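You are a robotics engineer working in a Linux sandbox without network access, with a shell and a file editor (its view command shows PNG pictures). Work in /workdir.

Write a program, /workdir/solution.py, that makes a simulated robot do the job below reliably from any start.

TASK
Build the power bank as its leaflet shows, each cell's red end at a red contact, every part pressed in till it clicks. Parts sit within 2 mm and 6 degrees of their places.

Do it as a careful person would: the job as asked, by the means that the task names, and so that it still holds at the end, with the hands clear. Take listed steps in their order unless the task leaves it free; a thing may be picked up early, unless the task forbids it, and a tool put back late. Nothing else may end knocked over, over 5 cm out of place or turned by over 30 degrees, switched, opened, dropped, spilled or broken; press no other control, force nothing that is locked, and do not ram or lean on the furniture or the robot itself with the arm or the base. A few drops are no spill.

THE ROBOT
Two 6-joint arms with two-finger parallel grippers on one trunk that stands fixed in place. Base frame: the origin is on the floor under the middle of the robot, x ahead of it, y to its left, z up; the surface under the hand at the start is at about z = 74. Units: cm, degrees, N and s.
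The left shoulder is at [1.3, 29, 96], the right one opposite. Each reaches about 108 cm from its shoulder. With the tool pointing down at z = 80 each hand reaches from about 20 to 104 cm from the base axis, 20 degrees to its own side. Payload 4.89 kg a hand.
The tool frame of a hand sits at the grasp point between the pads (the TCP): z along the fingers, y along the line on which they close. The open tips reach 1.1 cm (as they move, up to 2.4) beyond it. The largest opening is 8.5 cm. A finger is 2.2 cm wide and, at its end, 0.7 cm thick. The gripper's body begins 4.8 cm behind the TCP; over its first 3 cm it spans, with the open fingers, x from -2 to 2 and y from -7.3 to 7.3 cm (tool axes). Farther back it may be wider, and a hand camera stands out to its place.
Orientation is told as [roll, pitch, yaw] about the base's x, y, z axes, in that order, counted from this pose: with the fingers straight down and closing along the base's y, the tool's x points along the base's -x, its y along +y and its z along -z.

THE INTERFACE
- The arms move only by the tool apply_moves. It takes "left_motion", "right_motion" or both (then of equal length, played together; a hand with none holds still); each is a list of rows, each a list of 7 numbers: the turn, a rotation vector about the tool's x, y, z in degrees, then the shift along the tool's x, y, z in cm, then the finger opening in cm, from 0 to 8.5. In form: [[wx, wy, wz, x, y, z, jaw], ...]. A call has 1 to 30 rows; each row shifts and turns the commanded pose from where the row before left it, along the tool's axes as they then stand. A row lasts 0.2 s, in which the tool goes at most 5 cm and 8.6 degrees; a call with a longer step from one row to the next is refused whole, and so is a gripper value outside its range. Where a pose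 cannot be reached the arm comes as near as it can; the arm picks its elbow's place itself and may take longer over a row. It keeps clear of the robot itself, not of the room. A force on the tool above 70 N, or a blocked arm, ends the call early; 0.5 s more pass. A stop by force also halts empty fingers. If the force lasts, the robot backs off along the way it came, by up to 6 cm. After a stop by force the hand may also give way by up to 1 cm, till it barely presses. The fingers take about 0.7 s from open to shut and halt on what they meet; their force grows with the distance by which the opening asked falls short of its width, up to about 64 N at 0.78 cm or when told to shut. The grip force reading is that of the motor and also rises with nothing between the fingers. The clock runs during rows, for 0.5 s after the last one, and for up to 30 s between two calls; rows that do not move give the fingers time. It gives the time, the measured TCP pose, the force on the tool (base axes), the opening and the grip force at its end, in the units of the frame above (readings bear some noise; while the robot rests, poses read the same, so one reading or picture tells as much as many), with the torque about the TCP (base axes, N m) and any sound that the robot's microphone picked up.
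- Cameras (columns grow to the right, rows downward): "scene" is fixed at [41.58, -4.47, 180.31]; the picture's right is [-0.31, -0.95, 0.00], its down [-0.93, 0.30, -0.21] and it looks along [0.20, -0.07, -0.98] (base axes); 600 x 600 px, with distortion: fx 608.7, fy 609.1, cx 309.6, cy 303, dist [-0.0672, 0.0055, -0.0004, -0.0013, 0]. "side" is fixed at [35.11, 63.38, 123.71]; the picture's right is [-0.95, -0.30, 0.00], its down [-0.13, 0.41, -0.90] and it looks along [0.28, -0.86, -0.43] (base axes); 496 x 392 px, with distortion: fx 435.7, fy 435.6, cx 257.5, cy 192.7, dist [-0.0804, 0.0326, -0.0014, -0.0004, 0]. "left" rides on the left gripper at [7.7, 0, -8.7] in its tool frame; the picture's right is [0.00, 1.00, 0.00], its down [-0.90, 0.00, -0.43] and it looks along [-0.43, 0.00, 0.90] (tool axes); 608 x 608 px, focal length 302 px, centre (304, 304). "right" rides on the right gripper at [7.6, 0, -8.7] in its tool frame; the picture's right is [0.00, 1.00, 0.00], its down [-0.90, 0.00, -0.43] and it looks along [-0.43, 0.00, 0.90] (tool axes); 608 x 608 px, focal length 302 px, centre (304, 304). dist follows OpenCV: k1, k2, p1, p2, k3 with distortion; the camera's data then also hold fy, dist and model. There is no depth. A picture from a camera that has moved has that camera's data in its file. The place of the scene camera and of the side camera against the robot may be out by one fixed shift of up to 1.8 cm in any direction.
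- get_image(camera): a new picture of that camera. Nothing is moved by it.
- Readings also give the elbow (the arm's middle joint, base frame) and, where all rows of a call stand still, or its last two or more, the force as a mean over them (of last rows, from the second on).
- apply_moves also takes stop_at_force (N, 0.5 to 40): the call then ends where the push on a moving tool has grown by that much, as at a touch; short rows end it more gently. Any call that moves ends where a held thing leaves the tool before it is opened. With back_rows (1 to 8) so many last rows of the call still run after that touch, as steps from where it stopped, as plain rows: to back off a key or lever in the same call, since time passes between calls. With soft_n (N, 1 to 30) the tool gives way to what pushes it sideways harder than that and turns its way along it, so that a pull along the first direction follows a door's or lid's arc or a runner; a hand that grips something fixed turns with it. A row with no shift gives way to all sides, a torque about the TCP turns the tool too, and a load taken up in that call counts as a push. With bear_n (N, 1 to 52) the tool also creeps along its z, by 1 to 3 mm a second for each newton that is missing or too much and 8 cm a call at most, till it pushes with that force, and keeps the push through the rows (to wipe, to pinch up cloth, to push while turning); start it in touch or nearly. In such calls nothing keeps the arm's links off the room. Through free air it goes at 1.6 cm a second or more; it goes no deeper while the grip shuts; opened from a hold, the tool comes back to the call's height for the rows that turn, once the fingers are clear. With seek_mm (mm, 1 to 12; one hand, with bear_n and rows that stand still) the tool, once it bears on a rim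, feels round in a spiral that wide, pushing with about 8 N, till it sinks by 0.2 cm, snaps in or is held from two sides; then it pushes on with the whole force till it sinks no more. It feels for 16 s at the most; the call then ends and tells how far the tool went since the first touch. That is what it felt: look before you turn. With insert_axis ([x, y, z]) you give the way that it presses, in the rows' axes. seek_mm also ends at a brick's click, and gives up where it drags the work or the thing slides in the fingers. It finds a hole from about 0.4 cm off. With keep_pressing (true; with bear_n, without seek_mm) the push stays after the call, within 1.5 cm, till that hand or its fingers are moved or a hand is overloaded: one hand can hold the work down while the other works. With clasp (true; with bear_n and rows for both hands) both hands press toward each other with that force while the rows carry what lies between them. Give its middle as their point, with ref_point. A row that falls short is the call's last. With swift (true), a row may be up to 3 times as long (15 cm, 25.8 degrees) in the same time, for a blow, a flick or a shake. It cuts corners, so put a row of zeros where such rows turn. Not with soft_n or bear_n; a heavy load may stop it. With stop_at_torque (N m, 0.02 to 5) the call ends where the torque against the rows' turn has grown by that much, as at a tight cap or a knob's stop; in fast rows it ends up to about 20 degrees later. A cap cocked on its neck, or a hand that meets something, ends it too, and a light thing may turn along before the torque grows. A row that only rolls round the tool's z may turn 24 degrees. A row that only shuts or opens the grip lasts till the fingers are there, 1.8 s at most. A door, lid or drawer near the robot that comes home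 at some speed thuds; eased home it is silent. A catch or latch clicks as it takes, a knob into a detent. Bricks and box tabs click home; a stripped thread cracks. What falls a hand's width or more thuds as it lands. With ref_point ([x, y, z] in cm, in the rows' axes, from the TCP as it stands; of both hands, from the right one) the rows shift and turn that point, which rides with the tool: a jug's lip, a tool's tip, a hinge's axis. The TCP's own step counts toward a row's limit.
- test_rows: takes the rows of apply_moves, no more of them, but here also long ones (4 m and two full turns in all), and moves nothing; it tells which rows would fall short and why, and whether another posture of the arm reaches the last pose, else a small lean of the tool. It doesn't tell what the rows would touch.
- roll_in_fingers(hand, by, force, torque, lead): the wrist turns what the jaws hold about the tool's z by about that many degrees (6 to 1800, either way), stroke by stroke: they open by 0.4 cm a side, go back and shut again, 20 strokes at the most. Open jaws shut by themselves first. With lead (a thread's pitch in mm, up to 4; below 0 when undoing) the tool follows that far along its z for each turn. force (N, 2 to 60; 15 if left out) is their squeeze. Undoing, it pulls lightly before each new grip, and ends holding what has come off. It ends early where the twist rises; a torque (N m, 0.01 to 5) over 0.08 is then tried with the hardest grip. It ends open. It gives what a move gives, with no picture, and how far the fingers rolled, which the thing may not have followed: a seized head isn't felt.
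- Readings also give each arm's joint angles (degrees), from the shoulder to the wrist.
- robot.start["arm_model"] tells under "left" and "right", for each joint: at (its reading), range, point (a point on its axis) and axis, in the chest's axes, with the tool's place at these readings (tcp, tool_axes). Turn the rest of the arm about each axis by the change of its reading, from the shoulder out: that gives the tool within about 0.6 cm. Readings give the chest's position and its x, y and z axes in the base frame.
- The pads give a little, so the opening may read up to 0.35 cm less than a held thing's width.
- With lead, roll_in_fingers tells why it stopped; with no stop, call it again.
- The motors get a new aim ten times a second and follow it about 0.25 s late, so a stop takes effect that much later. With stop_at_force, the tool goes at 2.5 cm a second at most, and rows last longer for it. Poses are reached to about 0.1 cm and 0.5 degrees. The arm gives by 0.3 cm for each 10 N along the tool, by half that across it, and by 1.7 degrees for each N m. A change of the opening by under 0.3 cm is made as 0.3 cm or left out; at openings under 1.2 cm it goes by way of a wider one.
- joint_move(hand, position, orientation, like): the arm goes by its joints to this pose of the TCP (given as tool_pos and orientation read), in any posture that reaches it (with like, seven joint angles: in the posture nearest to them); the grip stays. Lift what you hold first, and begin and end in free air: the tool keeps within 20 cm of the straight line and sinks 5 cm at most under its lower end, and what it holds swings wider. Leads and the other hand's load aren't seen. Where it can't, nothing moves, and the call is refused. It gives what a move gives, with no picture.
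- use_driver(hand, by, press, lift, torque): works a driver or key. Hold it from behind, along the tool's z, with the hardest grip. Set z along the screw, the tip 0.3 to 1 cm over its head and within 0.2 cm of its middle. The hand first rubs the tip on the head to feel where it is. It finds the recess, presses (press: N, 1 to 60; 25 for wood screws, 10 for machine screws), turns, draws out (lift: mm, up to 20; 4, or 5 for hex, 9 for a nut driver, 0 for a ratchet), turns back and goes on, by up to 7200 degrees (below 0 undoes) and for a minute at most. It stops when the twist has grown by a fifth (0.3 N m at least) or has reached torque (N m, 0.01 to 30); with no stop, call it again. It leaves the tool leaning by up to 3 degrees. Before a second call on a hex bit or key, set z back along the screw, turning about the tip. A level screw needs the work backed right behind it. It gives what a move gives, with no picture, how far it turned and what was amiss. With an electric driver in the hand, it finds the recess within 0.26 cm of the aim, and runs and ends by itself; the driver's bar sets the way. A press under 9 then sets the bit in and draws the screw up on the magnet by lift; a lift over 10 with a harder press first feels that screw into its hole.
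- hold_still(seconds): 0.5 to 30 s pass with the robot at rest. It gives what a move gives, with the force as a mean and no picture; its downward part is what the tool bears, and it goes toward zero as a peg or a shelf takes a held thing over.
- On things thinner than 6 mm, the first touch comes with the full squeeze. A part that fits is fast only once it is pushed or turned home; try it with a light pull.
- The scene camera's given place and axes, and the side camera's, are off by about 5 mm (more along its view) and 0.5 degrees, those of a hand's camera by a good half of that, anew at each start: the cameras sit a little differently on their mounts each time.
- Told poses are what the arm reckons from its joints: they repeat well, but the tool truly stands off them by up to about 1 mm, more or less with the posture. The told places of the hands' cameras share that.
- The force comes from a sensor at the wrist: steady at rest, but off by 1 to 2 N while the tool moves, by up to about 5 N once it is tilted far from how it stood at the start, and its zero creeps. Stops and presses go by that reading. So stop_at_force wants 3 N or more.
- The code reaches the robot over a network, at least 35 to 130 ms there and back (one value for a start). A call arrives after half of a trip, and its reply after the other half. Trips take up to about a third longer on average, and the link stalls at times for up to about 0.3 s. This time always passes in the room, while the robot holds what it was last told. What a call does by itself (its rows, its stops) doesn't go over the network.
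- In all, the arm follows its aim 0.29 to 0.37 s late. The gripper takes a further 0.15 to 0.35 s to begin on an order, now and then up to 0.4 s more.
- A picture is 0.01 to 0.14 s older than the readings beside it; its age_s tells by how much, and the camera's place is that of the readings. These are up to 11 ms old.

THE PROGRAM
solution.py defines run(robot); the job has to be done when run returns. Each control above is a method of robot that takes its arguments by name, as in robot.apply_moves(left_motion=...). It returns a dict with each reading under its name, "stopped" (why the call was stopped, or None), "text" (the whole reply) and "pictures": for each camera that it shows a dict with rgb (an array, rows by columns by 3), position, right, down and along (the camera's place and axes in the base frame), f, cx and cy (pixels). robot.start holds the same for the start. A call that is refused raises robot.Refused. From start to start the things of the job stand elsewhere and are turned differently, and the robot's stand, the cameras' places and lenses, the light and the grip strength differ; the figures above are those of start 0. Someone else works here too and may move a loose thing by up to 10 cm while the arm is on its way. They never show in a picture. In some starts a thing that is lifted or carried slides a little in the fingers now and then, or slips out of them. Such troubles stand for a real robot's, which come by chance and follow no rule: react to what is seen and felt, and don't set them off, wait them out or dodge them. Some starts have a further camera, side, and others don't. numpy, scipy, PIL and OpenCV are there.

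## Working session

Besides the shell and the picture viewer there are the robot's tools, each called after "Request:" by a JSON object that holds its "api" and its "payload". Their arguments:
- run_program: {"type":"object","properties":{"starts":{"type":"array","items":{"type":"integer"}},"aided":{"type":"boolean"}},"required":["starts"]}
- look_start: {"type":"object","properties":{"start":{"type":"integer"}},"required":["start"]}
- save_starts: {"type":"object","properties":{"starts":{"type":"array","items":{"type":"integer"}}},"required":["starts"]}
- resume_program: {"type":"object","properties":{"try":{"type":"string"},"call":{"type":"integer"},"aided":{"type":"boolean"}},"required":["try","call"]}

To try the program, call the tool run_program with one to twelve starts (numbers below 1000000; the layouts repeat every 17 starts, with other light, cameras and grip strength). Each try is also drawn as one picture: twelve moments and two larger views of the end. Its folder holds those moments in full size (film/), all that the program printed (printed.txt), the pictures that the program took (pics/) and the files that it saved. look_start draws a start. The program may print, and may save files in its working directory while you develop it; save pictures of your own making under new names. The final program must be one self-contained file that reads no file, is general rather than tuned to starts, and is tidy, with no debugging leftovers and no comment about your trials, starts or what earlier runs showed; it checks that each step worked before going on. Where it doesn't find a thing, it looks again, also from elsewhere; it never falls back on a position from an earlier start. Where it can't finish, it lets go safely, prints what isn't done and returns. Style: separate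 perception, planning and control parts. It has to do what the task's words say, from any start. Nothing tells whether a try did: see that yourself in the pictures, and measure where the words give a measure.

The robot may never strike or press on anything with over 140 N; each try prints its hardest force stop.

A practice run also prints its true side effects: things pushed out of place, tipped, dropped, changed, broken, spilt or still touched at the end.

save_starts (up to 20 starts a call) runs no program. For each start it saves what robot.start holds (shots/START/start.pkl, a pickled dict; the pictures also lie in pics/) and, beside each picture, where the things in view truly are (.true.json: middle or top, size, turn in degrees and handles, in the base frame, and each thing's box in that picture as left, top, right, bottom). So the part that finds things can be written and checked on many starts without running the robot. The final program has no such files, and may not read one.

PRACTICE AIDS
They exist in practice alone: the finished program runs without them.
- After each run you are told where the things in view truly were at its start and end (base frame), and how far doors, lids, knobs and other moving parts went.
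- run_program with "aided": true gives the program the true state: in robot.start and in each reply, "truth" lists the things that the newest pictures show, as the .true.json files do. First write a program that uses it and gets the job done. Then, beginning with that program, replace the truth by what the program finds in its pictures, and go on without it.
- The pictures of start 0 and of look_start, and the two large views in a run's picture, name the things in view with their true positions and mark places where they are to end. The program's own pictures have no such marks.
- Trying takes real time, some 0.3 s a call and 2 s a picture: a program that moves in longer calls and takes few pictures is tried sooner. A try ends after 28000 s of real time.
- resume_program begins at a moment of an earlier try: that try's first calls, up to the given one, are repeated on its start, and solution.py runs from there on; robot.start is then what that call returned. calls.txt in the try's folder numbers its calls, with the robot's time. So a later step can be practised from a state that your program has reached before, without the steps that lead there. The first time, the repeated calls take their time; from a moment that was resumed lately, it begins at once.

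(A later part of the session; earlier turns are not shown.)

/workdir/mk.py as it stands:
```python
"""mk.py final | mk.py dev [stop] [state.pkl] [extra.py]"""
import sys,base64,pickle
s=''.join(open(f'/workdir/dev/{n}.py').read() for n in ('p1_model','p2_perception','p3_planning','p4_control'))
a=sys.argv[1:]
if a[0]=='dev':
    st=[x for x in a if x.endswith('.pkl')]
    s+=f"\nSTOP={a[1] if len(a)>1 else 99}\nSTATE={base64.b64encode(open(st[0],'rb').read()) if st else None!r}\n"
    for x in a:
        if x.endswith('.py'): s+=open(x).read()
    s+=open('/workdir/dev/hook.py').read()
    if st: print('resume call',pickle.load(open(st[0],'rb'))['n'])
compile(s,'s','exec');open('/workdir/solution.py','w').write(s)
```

```bash
cd /workdir && sed -n 400,760p dev/p4_control.py
```

```text
            self.step = step
            return True
        self.presses += self.presses % 2

        def doubt(hand, opening):
            tips = carry(hand, lattice(np.linspace(-1, 1, 5), np.outer((-1, 1), opening / 2 + np.array([0.1, 0.6])).ravel(),
                                       -fingertip(opening)))
            low = tips[:, 2].min() < scene.room.table + 1.5
            tips[:, 2] = scene.room.table + 0.3
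            repeats = sum(apart(hand, old) < 0.6 and abs(hand[:3, 1] @ old[:3, 1]) > 0.95 for old in self.tried)
            return 4 * repeats + (10 * clutter(views, tips) if low else 0)

        relief = scene.relief()
        if not (len(self.tried) % 3 == 2 and self.push_out(part, pose, relief, doubt)
                or self.take_as_it_lies(part, pose, seat, relief, doubt)
                or part is FUSE and self.topple(pose, relief, doubt)
                or part.foot and self.hand_over(part, pose, relief, doubt)
                or self.turn_over(part, pose, relief, doubt) or self.push_out(part, pose, relief, doubt)):
            if scene.room.by_the_wall(pose):
                scene.stray = None
                scene.revise(part, None, pose)
            self.tried.append(pose)
            raise Setback(f"the fingers can't get at the {part.name}")
        return False

    def examine(self, part):
        """Looks for the stray part, from high up and then from near; returns its pose and the views, or Nones."""
        scene = self.scene
        near = [*scene.stray[:2, 3], scene.room.table + 1]
        views = self.look_around(near, 16)
        if scene.bank is not None and apart(scene.stray, scene.bank) < 15:
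            showing = [view for view in views if view.sees(carry(scene.bank, WHITE.surface)).mean() > 0.5]
            if showing and not self.measure_bank(showing, least=0.45) and self.spot_bank(showing):
                self.measure_bank(showing, least=0.45)
        found = [(quality * 0.7 ** sum(apart(old, rough) < 2 for old in self.tried), rough)
                 for quality, rough in (scene.find(part, views, near, 12) if views else [])]
        for _, rough in distinct(found, 1.5)[:4]:
            views = self.look_around(part.middle(rough), 11 if part.is_shell else 7)
            for quality, pose in scene.find(part, views, part.middle(rough), 2)[:1] if views else []:
                if quality > 0.25:
                    return pose, views
        return None, None

    def look_around(self, place, height):
        """Views of a place from several sides, or none if it is out of reach."""
        height = max(height, self.headroom + 1.5 - place[2])
        solids = self.scene.built_solids()
        arm, poses = max(((arm, views_around(arm.reach, arm.pose, place, height, solids)) for arm in self.by_turn),
                         key=lambda option: len(option[1]))
        views = []
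        for pose in poses if len(poses) > 1 else []:
            self.use(arm)
            arm.jaw = 8.5
            arm.travel(pose, self.headroom)
            views.append(arm.look())
        return views

    def come_over(self, arm, hand, opening):
        self.use(arm)
        arm.jaw = opening
        arm.travel(hand @ frame(z=3), self.headroom)

    def take_as_it_lies(self, part, pose, seat, relief, doubt):
        for arm in self.by_turn if tilt_of(pose) < (6 if part is FUSE else 28) else []:
            grasp = plan_grasp(arm.reach, arm.pose, part, pose, seat, relief, doubt)
            if grasp and grasp.cost < 4.5:
                self.come_over(arm, grasp.pose @ grasp.hand, grasp.opening)
                self.lift(part, grasp.pose, grasp.pose @ grasp.hand, part.width, grasp.grazes or part is PANE)
                self.scene.stray = None
                return True
        return False

    def turn_over(self, part, pose, relief, doubt):
        """Pinches a part as it lies and lays it in the open, as nearly upright as the hand can lean."""
        for pinch, arm in product(pinches(part, pose, relief, doubt), self.by_turn):
            if all(arm.reach.allows(pinch.hand @ frame(z=back)) for back in (0, 6)):
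                self.come_over(arm, pinch.hand, pinch.opening)
                self.lift(part, pose, pinch.hand, pinch.width, pinch.grazes, 1.2)
                self.lay_aside(pinch.lean)
                return True
        return False

    def push(self, part, pose, relief, doubt, shifts, rise):
        """Pushes a part by the best of these shifts with the shut fingers, their tips this high above the ground."""
        for arm in self.by_turn:
            plan = plan_push(arm.reach, part, pose, self.scene.ways_out(part, pose, shifts), relief, doubt)
            if plan:
                hand, stroke = plan
                self.tried.append(hand)
                self.come_over(arm, hand, 0)
                arm.set_jaw(0)
                arm.move(raised(hand, 0.8), stop_at_force=8)
                start = raised(hand, arm.bear_down(raised(hand, -0.4), 2.5, 0.15) - 0.4 + rise)
                arm.move(start)
                self.scene.stray = frame(*stroke) @ pose
                arm.move(frame(*stroke) @ start, stride=0.5, stop_at_force=12)
                arm.move(raised(frame(*0.9 * stroke) @ start, 3))
                return True
        return False

    def push_out(self, part, pose, relief, doubt):
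        """Pushes a part, along or across itself, away from what keeps the fingers off it."""
        heading = levelled(pose if abs(pose[2, 0]) < 0.7 else pose @ frame(yaw=90))[:3, :3]
        lengths = (4.5, 9, 13) if part.is_shell else (2.5, 4.5)
        shifts = np.concatenate([ring(length, [0])[::8] @ heading.T for length in lengths])
        return self.push(part, pose, relief, doubt, shifts, 0.12)

    def topple(self, pose, relief, doubt):
        """Lays flat a fuse that stands on a narrow side."""
        shifts = np.outer((-1.2, 1.2), levelled(pose)[:3, 0])
        return abs(pose[2, 0]) < 0.3 and self.push(FUSE, pose, relief, doubt, shifts, 0.8)

    def hand_over(self, part, pose, relief, doubt):
        """Takes a part that lies on its side by its foot and gives it to the other hand, which takes its head."""
        (lying, hand), width = by_its_foot(part, pose), part.foot[2]
        giver = next((arm for arm in self.by_turn if arm.reach.allows(hand)), None)
        if (abs(pose[2, 0]) < 0.92 if part is FUSE else abs(pose[2, 2]) > 0.2) or not giver:
            return False
        if relief.leeway(hand, width + 1, width) < -0.2 or doubt(hand, width + 1) > 1:
            return False
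        self.come_over(giver, hand, width + 1)
        self.lift(part, lying, hand, width, part is FUSE)
        taker, (_, hold) = self.by_turn[1], holds_on(part)[0]
        place = meeting(self.scene.room.table, *(hold if arm is taker else inverse(giver.grip) for arm in self.arms))
        giver.travel(place @ inverse(giver.grip), self.headroom)
        pose, views, taker.jaw = giver.pose @ giver.grip, [], part.width + 1
        for side in (-4, 4):
            taker.travel(pose @ hold @ frame(0, side, 4.5), self.headroom)
            views.append(taker.look())
        fingers = [(giver.pose, box) for box in hand_blocks(width)]
        pose, support = follow(part, pose, views, HANDED, lambda view: fingers, 0.5, 0)
        if min(support) < 0.4:
            raise Setback(f"the {part.name} is not where it should be in the other hand")
        taker.move(pose @ hold @ frame(z=2.5))
        taker.seize(part, pose, pose @ hold @ frame(z=0.1 * (part is FUSE)), part.width, part is FUSE)
        self.arm, self.scene.stray = taker, None
        giver.let_go(1.0)
        giver.move(giver.aim @ frame(z=4), stride=1.0)
        self.park(giver)
        return True

    def lay_aside(self, lean):
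        scene, arm = self.scene, self.arm
        sites, relief = scene.clearings(arm.load, self.SIDING), scene.relief()
        goals = (plan_put_down(arm.reach, arm.load, arm.grip, pitch, sites, relief) for pitch in (lean, lean / 2, 0))
        goal = next((goal for goal in goals if goal is not None), None)
        if goal is None:
            raise Setback(f"there is no room to lay down the {arm.load.name}")
        self.put_down(goal)

    def put_down(self, goal):
        """Lowers the load by touch from above this pose of the hand; it is then the stray part."""
        arm = self.arm
        arm.travel(raised(goal, 0.9), self.headroom)
        arm.bear_down(raised(goal, -0.6), 2.5, 0.2)
        self.scene.stray = arm.let_go(1.0)
        arm.move(raised(arm.aim @ frame(z=2), 0.5), raised(arm.aim @ frame(z=3), 2), stride=1.5)

    # ------------------------------------------------------------ setting and pressing

    def lay_out_shell(self):
        """Moves the bottom shell to the building site."""
        scene = self.scene
        if not self.surveys:
            self.survey()
        site = scene.clearings(WHITE, self.SITE, but=next(iter(scene.loose.get(WHITE, [])), None))[0]
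        self.take(WHITE, site)
        goal = site @ inverse(self.arm.grip)
        self.arm.travel(raised(goal, LOOSE_TOP), self.headroom)
        if self.arm.bear_down(raised(goal, -0.4), 3) > 1.0:
            scene.room.mark(site, WHITE.box(), bare=False)
            raise Setback("something lies on the building site")
        pose = self.arm.let_go(1.0)
        scene.bank = frame(*pose[:2, 3], scene.room.table, yaw_of(pose))
        self.arm.move(raised(self.arm.aim, 3))

    def fit(self):
        """Takes the step's part, sets it into its seat, presses it home and checks it; goes on from any of these."""
        if self.step in self.scene.done:
            return
        if not self.clicked:
            self.take(self.step.part, self.scene.seat(self.step))
        if self.arm.load:
            self.set_in(self.step, self.line_up(self.step))
        if not self.clicked:
            self.press_home(self.step)
        self.check_seated(self.step)

    def line_up(self, step):
        """Measures the seat and the held part; returns the hand's pose with the part in its seat."""
        scene, arm, part = self.scene, self.arm, step.part
        hover = self.headroom - 0.25 - scene.room.table - step.seat[2, 3] - part.bottom
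        for attempt in range(5):
            over = raised(scene.seat(step) @ inverse(arm.grip), hover)
            views = []
            for pose in seat_views(part, scene.bank, over, arm.pose, attempt > 0):
                arm.travel(pose, self.headroom - 0.25)
                views.append(arm.look())
                self.measure_load(views[-1])
            if self.measure_bank(views, least=0.5 if attempt else 0.63):
                goal = scene.seat(step) @ inverse(arm.grip)
                if apart(goal, over) < (0.5 if part.half[0] < 3 else 1.5):
                    arm.move(raised(goal, hover), stride=3.0)
                    return goal
            elif not self.spot_bank(views):
                self.find_bank()
        scene.stray = arm.pose @ arm.grip
        raise Setback(f"the seat of the {part.name} is not to be seen")

    def set_in(self, step, goal):
        """Lowers the held part into its seat and lets go of it."""
        arm = self.arm
        lower = {FUSE: self.push_in_fuse, GREY: self.lower_shell, COVER: self.lower_shell,
                 CELL: self.lower_cell}.get(step.part, self.lower_part)
        self.wedged = False
        if not lower(step, goal):
            arm.move(raised(goal, step.release + 1.5), stride=1.0)
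            raise Setback(f"the {step.part.name} does not enter its seat")
        self.scene.stray = arm.let_go()
        arm.move(raised(goal, step.release + 2.5), stride=1.0)

    def lower_part(self, step, goal):
        self.arm.settle(raised(goal, step.release + 0.45), 0.04)
        return self.arm.bear_down(raised(goal, step.release), 5, 0.25) < 0.3

    def lower_cell(self, step, goal):
        """A cell has little play along its bay, so it is aimed just before it is let go."""
        self.arm.move(raised(goal, step.release + 0.45))
        if self.arm.bear_down(raised(goal, step.release), 5, 0.25) > 0.3:
            return False
        self.arm.settle(raised(goal, step.release), (0.03, 0.15))
        return True

    def lower_shell(self, step, goal):
        """Lowers a shell by touch; while it hangs on the tabs of the one below, it is swayed from side to side."""
        arm = self.arm
        arm.settle(raised(goal, step.release + 0.25), 0.03)
        height = arm.bear_down(goal, 2, 0.1)
        for sway in (0.17, -0.2, 0.25):
            if height > 0.15:
                arm.play([arm.aim @ frame(y=side * sway) for side in (1, 1, -1, -1, 0, 0)])
                height = arm.bear_down(goal, 1.5, 0.1)
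        return height < step.release

    def push_in_fuse(self, step, goal):
        """Aims once more from just above the slot and pushes the fuse in while holding it."""
        arm = self.arm
        arm.move(raised(goal, 1.0))
        view = arm.look()
        self.measure_load(view)
        self.measure_bank([view], shifts=(0.15,), least=0.5)
        goal = self.scene.seat(step) @ inverse(arm.grip)
        arm.settle(raised(goal, 0.85), 0.02)
        return arm.bear_down(raised(goal, -0.1), 38, 0.25) < 0.5 or arm.clicked

    def press_home(self, step):
        """Checks how the part lies in its seat and presses it with the shut fingers till it clicks.

        A cell that lies aslant would jam, so it is set in anew; one that has jammed is pressed on its high end.
        """
        scene, arm, part = self.scene, self.arm, step.part
        tips = self.facing(scene.seat(step)) @ frame(z=step.face + fingertip(0))
        self.presses += 1
        if apart(arm.pose, tips) > 1:
            arm.jaw = part.width + 0.5
            arm.travel(raised(tips, 2.5), self.headroom)
        heights = []
        for turn, spot_x in enumerate(step.spots * (1 if len(step.spots) > 1 else 2)):
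            slant, above = self.check_ready(step), 0.6 * step.release + 0.15
            if part is CELL and abs(slant) > CELL_SLANT:
                if not self.wedged:
                    raise Setback("the cell lies aslant in its bay")
                spot_x, above = -2.3 * np.sign(slant), above + 0.4
            tips = self.facing(scene.seat(step) @ frame(spot_x, 0, step.face + fingertip(0)))
            arm.jaw = 0
            arm.move(raised(tips, 2.5), raised(tips, 2.5))
            arm.set_jaw(0)
            arm.move(raised(tips, above))
            self.wedged = True
            arm.bear_down(raised(tips, -0.5), step.force + 4 * min(turn + self.presses - 1, 3 if part is CELL else 2))
            heights.append(arm.pose[2, 3] - tips[2, 3])
            arm.move(raised(tips, 2.5), stride=1.5)
            if arm.clicked and heights[-1] < 0.2:
                return
            arm.set_jaw(part.width + 0.5)
        if self.presses < 5 or max(heights) > 0.05:
            raise Setback(f"the {part.name} has not clicked in")
        print(f"The {part.name} is pressed down to its depth, but no click was heard.")

    def check_ready(self, step):
        """Looks at the bank and at the part in its seat, at a cell from two sides; returns the part's pitch."""
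        scene, arm, part = self.scene, self.arm, step.part
        views = [arm.look()]
        if part is CELL:
            arm.move(*seat_views(part, scene.bank, raised(arm.aim, 0.5), arm.pose, False))
            views.append(arm.look())
        pose, support = follow(part, raised(scene.seat(step), 0.5 * step.release), views, LYING / (1 if part is CELL else 3))
        if not part.is_shell:
            self.measure_bank(views, [(pose, part.box(0.1))], (0.4,))
        elif min(support) > 0.6:
            scene.bank_under(part, pose)
        if part is not PANE and (min(support) < 0.35 or apart(pose, scene.seat(step)) > 0.45):
            raise Setback(f"the {part.name} does not lie ready in its seat")
        return pitch_of(pose)

    def facing(self, pose):
        """This pose of the hand or its half turn, whichever is nearer."""
        return min((pose, pose @ frame(yaw=180)), key=lambda hand: abs(wrapped(yaw_of(hand) - yaw_of(self.arm.pose))))

    def check_seated(self, step):
        """Looks down on a part that has clicked and on the bank, which the press may have shifted."""
        scene, arm, part = self.scene, self.arm, step.part
        scene.done.append(step)
        scene.stray, arm.jaw = None, 3
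        arm.travel(top_view(arm.reach, part, self.facing(scene.seat(step)), self.headroom + 0.5), self.headroom)
        view = arm.look()
        if self.measure_bank([view]) and part is not PANE:
            pose, (support,) = follow(part, scene.seat(step), [view], FLAT, shift=0.3)
            if support > 0.6 and apart(pose, scene.seat(step)) > 0.2:
                print(f"The {part.name} has clicked but seems {10 * apart(pose, scene.seat(step)):.0f} mm off its place.")

    # ------------------------------------------------------------ getting clear

    def recover(self):
        """Lifts the hands clear and parks the idle one; the working one keeps what it still holds."""
        for arm in self.by_turn[::-1]:
            try:
                arm.play([arm.aim] * 2)
                if arm.load and (arm.has_lost or arm.clicked or arm is not self.arm):
                    pose = arm.let_go(0.4 if arm.clicked else 1.0)
                    self.scene.stray = pose if arm is self.arm else self.scene.stray
                elif not arm.load and arm.squeeze > 4 and arm.opening > 0.05:
                    arm.set_jaw(arm.opening + 0.8)
                back = arm.pose @ frame(z=2.5)
                arm.move(back, raised(back, max(0, self.headroom + 2.5 - back[2, 3])), stride=1.5)
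                if arm is not self.arm:
                    self.park(arm)
            except Setback as setback:
                print(f"Setback: {setback}")

    def finish(self):
        """Puts down what is still held and takes the hands away."""
        if self.arm.load:
            self.persist(lambda: self.arm.load and self.lay_aside(0))
        self.arm.jaw = 8.5
        self.park(self.arm)


def run(robot):
    builder = Builder(robot)
    try:
        builder.build()
    except (Setback, robot.Refused) as reason:
        print(f"Giving up: {reason}")
    try:
        builder.finish()
    except (Setback, robot.Refused) as reason:
        print(f"The hands may not be clear: {reason}")
    missing = [step.part.name for step in LEAFLET if step not in builder.scene.done]
    print("Not fitted: " + ", ".join(missing) if missing else "The power bank is built; every part clicked in.")
```

```bash
cd /workdir && python3 mk.py final && wc solution.py && awk 'length>130' solution.py | wc -l && grep -n "truth\|open(\|pickle\|imwrite" solution.py
```

```text
  2288  14283 116785 solution.py
2
```

Request:
{"api": "run_program", "payload": {"starts": [101,102,103,104,105,106,107,108,109,110]}}

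```text
start 101: the program ran to its end; ended at 761 s after 573 calls; force stops 0; side effects: none; picture: runs/036_start101/film.png
truly, at the start (base frame, cm): white bottom shell middle [49.9, -23.0, 74.7], turned 163.0 degrees; grey middle shell middle [55.5, -40.6, 75.2], turned -86.0 degrees; torch module middle [70.0, -17.9, 75.7], turned -104.0 degrees; green control board middle [72.2, -23.6, 75.8], turned -90.0 degrees; charge display middle [75.6, -18.6, 75.7], turned -86.0 degrees; red blade fuse middle [74.4, -28.9, 75.4], turned -96.0 degrees; red blade fuse middle [68.9, -28.3, 75.4], turned -96.0 degrees; teal top cover middle [71.0, -52.1, 74.6], turned -9.0 degrees; smoked window pane middle [73.7, -35.5, 75.4], turned -103.0 degrees; orange power button middle [44.2, -44.8, 74.6], turned -22.0 degrees; green lithium cell middle [48.6, 14.1, 74.9], turned 16.0 degrees; green lithium cell middle [61.7, 6.7, 75.4], turned 90.0 degrees; green lithium cell middle [65.9, 6.7, 75.4], turned -90.0 degrees; green lithium cell middle [79.8, 9.9, 74.9], turned -108.0 degrees; green lithium cell middle [57.5, -2.7, 75.4], turned 90.0 degrees; green lithium cell middle [61.7, -2.7, 75.4], turned -90.0 degrees
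truly, at the end (base frame, cm): white bottom shell middle [46.9, -10.1, 74.7], turned -91.0 degrees; grey middle shell middle [46.9, -10.1, 76.4], turned -91.0 degrees; torch module middle [46.8, -17.4, 74.7], turned -91.0 degrees; green control board middle [46.8, -17.6, 76.9], turned -90.0 degrees; charge display middle [46.2, -17.6, 77.6], turned -91.0 degrees; teal top cover middle [46.9, -10.1, 78.0], turned -91.0 degrees; smoked window pane middle [46.2, -17.6, 78.6], turned -92.0 degrees; orange power button middle [48.3, -17.6, 78.6], turned 139.0 degrees; green lithium cell middle [46.0, -4.4, 75.2], turned -91.0 degrees; green lithium cell middle [48.0, -11.6, 77.3], turned -92.0 degrees; green lithium cell middle [48.2, -4.5, 75.2], turned -91.0 degrees; green lithium cell middle [48.2, -4.5, 77.3], turned -92.0 degrees; green lithium cell middle [45.8, -11.5, 75.2], turned -91.0 degrees; green lithium cell middle [48.0, -11.6, 75.2], turned -92.0 degrees; green lithium cell middle [45.8, -11.5, 77.3], turned -91.0 degrees; green lithium cell middle [46.0, -4.4, 77.3], turned -92.0 degrees
The power bank is built; every part clicked in.

start 102: the program ran to its end; ended at 838 s after 620 calls; force stops 0; side effects: none; picture: runs/036_start102/film.png
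truly, at the start (base frame, cm): white bottom shell middle [50.9, -24.0, 74.7], turned 169.0 degrees; grey middle shell middle [59.6, -43.4, 75.2], turned 94.0 degrees; torch module middle [76.2, -12.6, 75.7], turned -96.0 degrees; green control board middle [79.3, -17.9, 75.8], turned -82.0 degrees; charge display middle [81.8, -12.4, 75.7], turned -78.0 degrees; teal top cover middle [75.8, -47.6, 74.6], turned 69.0 degrees; smoked window pane middle [82.5, -29.3, 75.4], turned -95.0 degrees; orange power button middle [76.1, -4.4, 74.6], turned -1.0 degrees; green lithium cell middle [54.3, -2.0, 74.9], turned -118.0 degrees; green lithium cell middle [72.3, 16.5, 75.4], turned 84.0 degrees; green lithium cell middle [76.5, 16.1, 75.4], turned -96.0 degrees; green lithium cell middle [80.7, 15.7, 75.4], turned -96.0 degrees; green lithium cell middle [60.1, -8.5, 74.9], turned -105.0 degrees; green lithium cell middle [71.3, 7.2, 75.4], turned -96.0 degrees; green lithium cell middle [75.5, 6.7, 75.4], turned 84.0 degrees; green lithium cell middle [79.7, 6.3, 75.4], turned -96.0 degrees
truly, at the end (base frame, cm): white bottom shell middle [43.8, -2.1, 74.7], turned -91.0 degrees; grey middle shell middle [43.8, -2.1, 76.4], turned -91.0 degrees; torch module middle [43.7, -9.4, 74.7], turned -91.0 degrees; green control board middle [43.7, -9.6, 76.9], turned -91.0 degrees; charge display middle [43.1, -9.6, 77.6], turned -91.0 degrees; teal top cover middle [43.8, -2.1, 78.0], turned -91.0 degrees; smoked window pane middle [43.1, -9.6, 78.6], turned -91.0 degrees; orange power button middle [45.2, -9.6, 78.6], turned 134.0 degrees; green lithium cell middle [42.7, -3.5, 75.2], turned -90.0 degrees; green lithium cell middle [42.8, 3.6, 77.3], turned -91.0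 degrees; green lithium cell middle [45.0, 3.6, 75.2], turned -91.0 degrees; green lithium cell middle [45.0, 3.6, 77.3], turned -91.0 degrees; green lithium cell middle [44.9, -3.5, 75.2], turned -91.0 degrees; green lithium cell middle [42.8, 3.6, 75.2], turned -90.0 degrees; green lithium cell middle [44.9, -3.5, 77.3], turned -90.0 degrees; green lithium cell middle [42.7, -3.5, 77.3], turned -90.0 degrees
Setback: the cell lies aslant in its bay
The power bank is built; every part clicked in.

start 103: the program ran to its end; ended at 1073 s after 740 calls; force stops 0; side effects: none; picture: runs/036_start103/film.png
truly, at the start (base frame, cm): white bottom shell middle [65.4, -24.6, 74.7], turned -96.0 degrees; grey middle shell middle [47.6, -29.1, 75.2], turned -20.0 degrees; torch module middle [74.6, -8.3, 75.7], turned -98.0 degrees; green control board middle [77.4, -13.7, 75.8], turned -84.0 degrees; charge display middle [80.2, -8.3, 75.7], turned -80.0 degrees; red blade fuse middle [80.2, -18.7, 75.4], turned -90.0 degrees; red blade fuse middle [74.6, -18.7, 75.4], turned -90.0 degrees; teal top cover middle [75.4, -45.3, 74.6], turned -105.0 degrees; smoked window pane middle [80.1, -25.3, 75.4], turned -97.0 degrees; orange power button middle [55.5, -9.4, 74.6], turned 68.0 degrees; green lithium cell middle [43.9, 10.4, 74.9], turned 18.0 degrees; green lithium cell middle [67.0, 21.7, 74.9], turned -41.0 degrees; green lithium cell middle [70.9, 11.7, 75.4], turned -90.0 degrees; green lithium cell middle [75.1, 11.7, 75.4], turned -90.0 degrees; green lithium cell middle [54.3, 9.5, 74.9], turned -15.0 degrees; green lithium cell middle [66.7, 2.3, 75.4], turned -90.0 degrees
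truly, at the end (base frame, cm): white bottom shell middle [44.0, -6.7, 74.7], turned -91.0 degrees; grey middle shell middle [44.0, -6.7, 76.4], turned -92.0 degrees; torch module middle [43.8, -14.0, 74.7], turned -92.0 degrees; green control board middle [43.8, -14.2, 76.9], turned -91.0 degrees; charge display middle [43.2, -14.2, 77.6], turned -92.0 degrees; red blade fuse middle [44.7, -12.2, 77.2], turned -90.0 degrees; red blade fuse middle [42.9, -12.2, 77.2], turned -91.0 degrees; teal top cover middle [44.0, -6.7, 78.0], turned -92.0 degrees; smoked window pane middle [43.2, -14.2, 78.6], turned -92.0 degrees; orange power button middle [45.3, -14.2, 78.6], turned 67.0 degrees; green lithium cell middle [42.8, -8.1, 75.1], turned -91.0 degrees; green lithium cell middle [43.0, -1.0, 77.3], turned -91.0 degrees; green lithium cell middle [45.2, -1.1, 75.1], turned -91.0 degrees; green lithium cell middle [45.0, -8.2, 77.3], turned -92.0 degrees; green lithium cell middle [45.0, -8.2, 75.2], turned -92.0 degrees; green lithium cell middle [43.0, -1.0, 75.1], turned -92.0 degrees
Setback: the cell lies aslant in its bay
Setback: the left arm stopped: stopped in row 13 (left hand): the held thing left the tool; the commanded pose is now the measured one
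Setback: the right arm stopped: stopped in row 3 (right hand): the held thing left the tool; the commanded pose is now the measured one
Setback: the cell lies aslant in its bay
Setback: the left arm stopped: stopped in row 4 (left hand): the held thing left the tool; the commanded pose is now the measured one
The power bank is built; every part clicked in.

start 104: the program ran to its end; ended at 841 s after 575 calls; force stops 0; side effects: none; picture: runs/036_start104/film.png
truly, at the start (base frame, cm): white bottom shell middle [58.7, -12.6, 74.7], turned 138.0 degrees; grey middle shell middle [50.9, -36.8, 75.2], turned -145.0 degrees; torch module middle [79.5, -7.3, 75.7], turned -98.0 degrees; green control board middle [82.3, -12.7, 75.8], turned -84.0 degrees; charge display middle [85.1, -7.3, 75.7], turned -80.0 degrees; red blade fuse middle [85.1, -17.7, 75.4], turned -90.0 degrees; red blade fuse middle [79.5, -17.7, 75.4], turned -90.0 degrees; teal top cover middle [75.2, -41.1, 74.6], turned 76.0 degrees; smoked window pane middle [85.1, -24.3, 75.4], turned -97.0 degrees; orange power button middle [72.6, -16.1, 74.6], turned 127.0 degrees; green lithium cell middle [50.3, 7.4, 74.9], turned -45.0 degrees; green lithium cell middle [71.7, 11.7, 75.4], turned 90.0 degrees; green lithium cell middle [72.6, 21.0, 74.9], turned 14.0 degrees; green lithium cell middle [80.1, 11.7, 75.4], turned -90.0 degrees; green lithium cell middle [57.7, -1.8, 74.9], turned -1.0 degrees; green lithium cell middle [71.7, 2.3, 75.4], turned -90.0 degrees
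truly, at the end (base frame, cm): white bottom shell middle [37.8, -9.7, 74.7], turned -92.0 degrees; grey middle shell middle [37.8, -9.7, 76.4], turned -92.0 degrees; torch module middle [37.6, -17.0, 74.7], turned -92.0 degrees; green control board middle [37.6, -17.2, 76.9], turned -92.0 degrees; charge display middle [37.0, -17.1, 77.6], turned -91.0 degrees; red blade fuse middle [38.6, -15.2, 77.3], turned -92.0 degrees; red blade fuse middle [36.8, -15.2, 77.2], turned -92.0 degrees; teal top cover middle [37.8, -9.7, 78.0], turned -92.0 degrees; smoked window pane middle [37.0, -17.1, 78.6], turned -91.0 degrees; orange power button middle [39.1, -17.2, 78.6], turned 122.0 degrees; green lithium cell middle [38.9, -11.1, 75.2], turned -91.0 degrees; green lithium cell middle [38.9, -11.1, 77.2], turned -92.0 degrees; green lithium cell middle [36.8, -4.0, 77.3], turned -91.0 degrees; green lithium cell middle [39.0, -4.0, 77.3], turned -92.0 degrees; green lithium cell middle [36.6, -11.1, 75.2], turned -91.0 degrees; green lithium cell middle [36.8, -4.0, 75.2], turned -92.0 degrees
The power bank is built; every part clicked in.

start 105: the program ran to its end; ended at 841 s after 613 calls; force stops 0; side effects: none; picture: runs/036_start105/film.png
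truly, at the start (base frame, cm): white bottom shell middle [54.3, -17.2, 74.7], turned 55.0 degrees; grey middle shell middle [49.2, -39.1, 75.2], turned 46.0 degrees; torch module middle [69.5, -7.3, 75.7], turned -98.0 degrees; green control board middle [72.3, -12.7, 75.8], turned -84.0 degrees; charge display middle [75.1, -7.3, 75.7], turned -80.0 degrees; red blade fuse middle [75.1, -17.7, 75.4], turned -90.0 degrees; red blade fuse middle [69.5, -17.7, 75.4], turned -90.0 degrees; teal top cover middle [76.2, -40.3, 74.6], turned -95.0 degrees; smoked window pane middle [75.1, -24.3, 75.4], turned -97.0 degrees; orange power button middle [48.6, -3.8, 74.6], turned -50.0 degrees; green lithium cell middle [40.2, 0.6, 74.9], turned -88.0 degrees; green lithium cell middle [62.1, 19.9, 74.9], turned -139.0 degrees; green lithium cell middle [65.9, 11.7, 75.4], turned -90.0 degrees; green lithium cell middle [82.7, 15.3, 74.9], turned 2.0 degrees; green lithium cell middle [57.5, 2.3, 75.4], turned 90.0 degrees; green lithium cell middle [61.7, 2.3, 75.4], turned -90.0 degrees
truly, at the end (base frame, cm): white bottom shell middle [56.2, -15.6, 74.7], turned -90.0 degrees; grey middle shell middle [56.2, -15.6, 76.4], turned -90.0 degrees; torch module middle [56.1, -22.9, 74.7], turned -90.0 degrees; green control board middle [56.1, -23.0, 76.9], turned -92.0 degrees; charge display middle [55.5, -23.0, 77.6], turned -90.0 degrees; teal top cover middle [56.2, -15.6, 78.0], turned -90.0 degrees; smoked window pane middle [55.5, -23.0, 78.6], turned -90.0 degrees; orange power button middle [57.6, -23.0, 78.6], turned 59.0 degrees; green lithium cell middle [55.1, -9.9, 75.2], turned -90.0 degrees; green lithium cell middle [55.1, -9.9, 77.3], turned -90.0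 degrees; green lithium cell middle [57.3, -17.0, 77.3], turned -91.0 degrees; green lithium cell middle [57.3, -9.9, 77.3], turned -91.0 degrees; green lithium cell middle [55.0, -17.0, 75.2], turned -91.0 degrees; green lithium cell middle [57.3, -17.0, 75.1], turned -90.0 degrees; green lithium cell middle [55.0, -17.0, 77.3], turned -90.0 degrees; green lithium cell middle [57.3, -9.9, 75.2], turned -90.0 degrees
The power bank is built; every part clicked in.

start 106: the program ran to its end; ended at 844 s after 598 calls; force stops 0; side effects: none; picture: runs/036_start106/film.png
truly, at the start (base frame, cm): white bottom shell middle [58.5, -13.2, 74.7], turned -13.0 degrees; grey middle shell middle [43.0, -18.7, 75.2], turned 100.0 degrees; torch module middle [73.4, -9.4, 75.7], turned -98.0 degrees; green control board middle [76.2, -14.8, 75.8], turned -84.0 degrees; charge display middle [79.0, -9.4, 75.7], turned -80.0 degrees; red blade fuse middle [79.0, -19.8, 75.4], turned -90.0 degrees; red blade fuse middle [73.4, -19.8, 75.4], turned -90.0 degrees; teal top cover middle [69.2, -49.8, 74.6], turned -16.0 degrees; smoked window pane middle [79.0, -26.4, 75.4], turned -97.0 degrees; orange power button middle [66.6, -27.1, 74.6], turned -59.0 degrees; green lithium cell middle [53.6, 11.2, 74.9], turned 96.0 degrees; green lithium cell middle [66.7, 11.7, 75.4], turned 90.0 degrees; green lithium cell middle [63.7, 18.7, 74.9], turned 20.0 degrees; green lithium cell middle [80.0, 11.3, 75.2], turned -164.0 degrees; green lithium cell middle [49.7, -3.0, 74.9], turned 141.0 degrees; green lithium cell middle [66.7, 0.6, 75.4], turned 93.0 degrees
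truly, at the end (base frame, cm): white bottom shell middle [37.9, 4.1, 74.7], turned -90.0 degrees; grey middle shell middle [37.9, 4.1, 76.4], turned -90.0 degrees; torch module middle [37.9, -3.2, 74.7], turned -91.0 degrees; green control board middle [37.9, -3.3, 76.9], turned -91.0 degrees; charge display middle [37.3, -3.3, 77.6], turned -91.0 degrees; red blade fuse middle [38.8, -1.4, 77.2], turned -91.0 degrees; red blade fuse middle [37.0, -1.3, 77.2], turned -91.0 degrees; teal top cover middle [37.9, 4.1, 78.0], turned -90.0 degrees; smoked window pane middle [37.3, -3.3, 78.6], turned -91.0 degrees; orange power button middle [39.4, -3.3, 78.6], turned -33.0 degrees; green lithium cell middle [36.8, 2.8, 75.2], turned -91.0 degrees; green lithium cell middle [39.1, 9.8, 75.2], turned -91.0 degrees; green lithium cell middle [36.9, 9.9, 75.2], turned -91.0 degrees; green lithium cell middle [39.1, 9.8, 77.2], turned -90.0 degrees; green lithium cell middle [39.0, 2.7, 75.2], turned -91.0 degrees; green lithium cell middle [36.8, 2.8, 77.3], turned -90.0 degrees
Setback: the cell lies aslant in its bay
The power bank is built; every part clicked in.

start 107: the program ran to its end; ended at 779 s after 566 calls; force stops 0; side effects: none; picture: runs/036_start107/film.png
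truly, at the start (base frame, cm): white bottom shell middle [63.1, -20.4, 74.7], turned 180.0 degrees; grey middle shell middle [64.7, -32.3, 75.2], turned -8.0 degrees; torch module middle [79.5, -12.3, 75.7], turned -98.0 degrees; green control board middle [82.3, -17.7, 75.8], turned -84.0 degrees; charge display middle [85.1, -12.3, 75.7], turned -80.0 degrees; red blade fuse middle [85.1, -22.7, 75.4], turned -90.0 degrees; red blade fuse middle [79.5, -22.7, 75.4], turned -90.0 degrees; teal top cover middle [78.7, -47.2, 74.6], turned -100.0 degrees; smoked window pane middle [85.1, -29.3, 75.4], turned -97.0 degrees; orange power button middle [75.1, -21.9, 74.6], turned 36.0 degrees; green lithium cell middle [53.3, -10.2, 74.9], turned -75.0 degrees; green lithium cell middle [69.4, 6.5, 75.4], turned -13.0 degrees; green lithium cell middle [75.9, 6.7, 75.4], turned -90.0 degrees; green lithium cell middle [80.1, 6.7, 75.4], turned -90.0 degrees; green lithium cell middle [67.5, -2.7, 75.4], turned 90.0 degrees; green lithium cell middle [67.1, -11.9, 74.9], turned -37.0 degrees
truly, at the end (base frame, cm): white bottom shell middle [44.0, -9.6, 74.7], turned -92.0 degrees; grey middle shell middle [44.0, -9.6, 76.4], turned -92.0 degrees; torch module middle [43.7, -16.9, 74.7], turned -92.0 degrees; green control board middle [43.7, -17.1, 76.9], turned -93.0 degrees; charge display middle [43.1, -17.1, 77.6], turned -93.0 degrees; red blade fuse middle [44.7, -15.2, 77.2], turned -92.0 degrees; red blade fuse middle [42.9, -15.1, 77.2], turned -92.0 degrees; teal top cover middle [44.0, -9.6, 78.0], turned -92.0 degrees; smoked window pane middle [43.1, -17.1, 78.6], turned -92.0 degrees; orange power button middle [45.2, -17.2, 78.6], turned 43.0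 degrees; green lithium cell middle [42.8, -11.0, 75.2], turned -92.0 degrees; green lithium cell middle [45.3, -4.0, 75.1], turned -93.0 degrees; green lithium cell middle [42.8, -11.0, 77.3], turned -92.0 degrees; green lithium cell middle [43.1, -3.9, 77.3], turned -93.0 degrees; green lithium cell middle [43.1, -3.9, 75.2], turned -93.0 degrees; green lithium cell middle [45.0, -11.1, 75.1], turned -92.0 degrees
The power bank is built; every part clicked in.

start 108: the program ran to its end; ended at 952 s after 685 calls; force stops 0; side effects: none; picture: runs/036_start108/film.png
truly, at the start (base frame, cm): white bottom shell middle [50.2, -25.3, 74.7], turned -26.0 degrees; grey middle shell middle [42.1, -40.1, 75.2], turned -8.0 degrees; torch module middle [69.5, -17.3, 75.7], turned -98.0 degrees; green control board middle [72.3, -22.7, 75.8], turned -84.0 degrees; charge display middle [75.1, -17.3, 75.7], turned -80.0 degrees; red blade fuse middle [75.1, -27.7, 75.4], turned -90.0 degrees; red blade fuse middle [69.5, -27.7, 75.4], turned -90.0 degrees; teal top cover middle [64.5, -54.9, 74.6], turned -100.0 degrees; smoked window pane middle [75.1, -34.3, 75.4], turned -97.0 degrees; orange power button middle [56.1, -11.0, 75.1], turned -81.0 degrees; green lithium cell middle [42.0, 4.2, 74.9], turned 51.0 degrees; green lithium cell middle [56.9, 9.8, 74.9], turned -51.0 degrees; green lithium cell middle [65.9, 1.7, 75.4], turned -90.0 degrees; green lithium cell middle [80.3, 4.9, 74.9], turned 70.0 degrees; green lithium cell middle [48.0, -10.9, 74.9], turned 129.0 degrees; green lithium cell middle [61.7, -7.7, 75.4], turned -90.0 degrees
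truly, at the end (base frame, cm): white bottom shell middle [37.7, -14.0, 74.7], turned -91.0 degrees; grey middle shell middle [37.7, -14.0, 76.4], turned -91.0 degrees; torch module middle [37.6, -21.3, 74.7], turned -91.0 degrees; green control board middle [37.6, -21.5, 76.9], turned -92.0 degrees; charge display middle [37.0, -21.5, 77.6], turned -91.0 degrees; teal top cover middle [37.7, -14.0, 78.0], turned -91.0 degrees; smoked window pane middle [37.0, -21.5, 78.6], turned -91.0 degrees; orange power button middle [39.1, -21.5, 78.6], turned 84.0 degrees; green lithium cell middle [38.8, -15.5, 75.2], turned -91.0 degrees; green lithium cell middle [38.9, -8.4, 75.2], turned -90.0 degrees; green lithium cell middle [36.6, -15.4, 77.3], turned -91.0 degrees; green lithium cell middle [38.9, -8.4, 77.3], turned -91.0 degrees; green lithium cell middle [36.6, -15.4, 75.2], turned -90.0 degrees; green lithium cell middle [36.7, -8.3, 75.2], turned -91.0 degrees; green lithium cell middle [38.8, -15.5, 77.3], turned -91.0 degrees; green lithium cell middle [36.7, -8.3, 77.3], turned -91.0 degrees
Setback: the left arm stopped: stopped in row 6 (left hand): the held thing left the tool; the commanded pose is now the measured one
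The power bank is built; every part clicked in.

start 109: the program ran to its end; ended at 788 s after 579 calls; force stops 0; side effects: none; picture: runs/036_start109/film.png
truly, at the start (base frame, cm): white bottom shell middle [50.4, -8.1, 74.7], turned 93.0 degrees; grey middle shell middle [62.8, -33.5, 75.2], turned 116.0 degrees; torch module middle [74.5, -7.3, 75.7], turned -98.0 degrees; green control board middle [77.3, -12.7, 75.8], turned -84.0 degrees; charge display middle [80.1, -7.3, 75.7], turned -80.0 degrees; red blade fuse middle [80.1, -17.7, 75.4], turned -90.0 degrees; red blade fuse middle [74.5, -17.7, 75.4], turned -90.0 degrees; teal top cover middle [77.9, -44.8, 74.6], turned -120.0 degrees; smoked window pane middle [80.1, -24.3, 75.4], turned -97.0 degrees; orange power button middle [42.1, -20.9, 74.6], turned 111.0 degrees; green lithium cell middle [57.1, 9.9, 75.2], turned -27.0 degrees; green lithium cell middle [67.8, 20.6, 74.9], turned -153.0 degrees; green lithium cell middle [70.9, 11.7, 75.4], turned -90.0 degrees; green lithium cell middle [79.8, 20.0, 74.9], turned -159.0 degrees; green lithium cell middle [61.0, 3.1, 75.4], turned 3.0 degrees; green lithium cell middle [66.7, 2.3, 75.4], turned -90.0 degrees
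truly, at the end (base frame, cm): white bottom shell middle [49.9, -4.7, 74.7], turned -90.0 degrees; grey middle shell middle [49.9, -4.7, 76.4], turned -90.0 degrees; torch module middle [49.9, -12.0, 74.7], turned -91.0 degrees; green control board middle [49.8, -12.2, 76.9], turned -90.0 degrees; charge display middle [49.2, -12.2, 77.6], turned -91.0 degrees; teal top cover middle [49.9, -4.7, 78.0], turned -90.0 degrees; smoked window pane middle [49.2, -12.2, 78.6], turned -90.0 degrees; orange power button middle [51.3, -12.2, 78.6], turned 6.0 degrees; green lithium cell middle [48.8, 1.0, 75.2], turned -90.0 degrees; green lithium cell middle [51.0, -6.1, 77.3], turned -91.0 degrees; green lithium cell middle [51.0, 1.0, 75.2], turned -90.0 degrees; green lithium cell middle [51.1, 1.0, 77.3], turned -90.0 degrees; green lithium cell middle [48.8, -6.1, 75.2], turned -90.0 degrees; green lithium cell middle [51.0, -6.1, 75.2], turned -90.0 degrees; green lithium cell middle [48.8, -6.1, 77.3], turned -91.0 degrees; green lithium cell middle [48.8, 1.0, 77.3], turned -91.0 degrees
The power bank is built; every part clicked in.

start 110: the program ran to its end; ended at 1169 s after 817 calls; force stops 0; side effects: none; picture: runs/036_start110/film.png
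truly, at the start (base frame, cm): white bottom shell middle [51.3, -16.4, 74.7], turned -135.0 degrees; grey middle shell middle [46.1, -36.0, 75.2], turned -45.0 degrees; torch module middle [74.5, -7.3, 75.7], turned -98.0 degrees; green control board middle [77.3, -12.7, 75.8], turned -84.0 degrees; charge display middle [80.1, -7.3, 75.7], turned -80.0 degrees; red blade fuse middle [80.1, -17.7, 75.4], turned -90.0 degrees; red blade fuse middle [74.5, -17.7, 75.4], turned -90.0 degrees; teal top cover middle [68.7, -40.6, 74.6], turned 62.0 degrees; smoked window pane middle [80.1, -24.3, 75.4], turned -97.0 degrees; orange power button middle [63.3, -27.2, 74.6], turned -19.0 degrees; green lithium cell middle [50.1, 9.1, 74.9], turned 3.0 degrees; green lithium cell middle [66.7, 11.7, 75.4], turned 90.0 degrees; green lithium cell middle [72.4, 20.7, 74.9], turned 155.0 degrees; green lithium cell middle [84.7, 13.9, 74.9], turned -10.0 degrees; green lithium cell middle [58.3, 6.6, 75.3], turned -175.0 degrees; green lithium cell middle [66.7, 2.3, 75.4], turned -90.0 degrees
truly, at the end (base frame, cm): white bottom shell middle [49.4, -9.5, 74.7], turned -90.0 degrees; grey middle shell middle [49.4, -9.5, 76.4], turned -90.0 degrees; torch module middle [49.4, -16.8, 74.7], turned -90.0 degrees; green control board middle [49.4, -17.0, 76.9], turned -90.0 degrees; charge display middle [48.8, -17.0, 77.6], turned -90.0 degrees; teal top cover middle [49.4, -9.5, 78.0], turned -90.0 degrees; smoked window pane middle [48.7, -17.0, 78.6], turned -90.0 degrees; orange power button middle [50.8, -17.0, 78.6], turned 77.0 degrees; green lithium cell middle [48.3, -10.9, 75.2], turned -91.0 degrees; green lithium cell middle [48.3, -10.9, 77.2], turned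 -90.0 degrees; green lithium cell middle [48.3, -3.8, 77.3], turned -90.0 degrees; green lithium cell middle [50.5, -3.8, 77.3], turned -91.0 degrees; green lithium cell middle [48.3, -3.8, 75.1], turned -90.0 degrees; green lithium cell middle [50.5, -10.9, 75.2], turned -90.0 degrees; green lithium cell middle [50.5, -3.8, 75.1], turned -91.0 degrees; green lithium cell middle [50.5, -10.9, 77.3], turned -90.0 degrees
Setback: the cell lies aslant in its bay
Setback: the cell lies aslant in its bay
Setback: the left arm stopped: stopped in row 7 (left hand): the held thing left the tool; the commanded pose is now the measured one
Setback: the top cover does not enter its seat
Setback: the top cover does not enter its seat
Setback: the top cover does not enter its seat
Setback: the top cover does not enter its seat
Setback: the top cover does not enter its seat
The power bank is built; every part clicked in.
```

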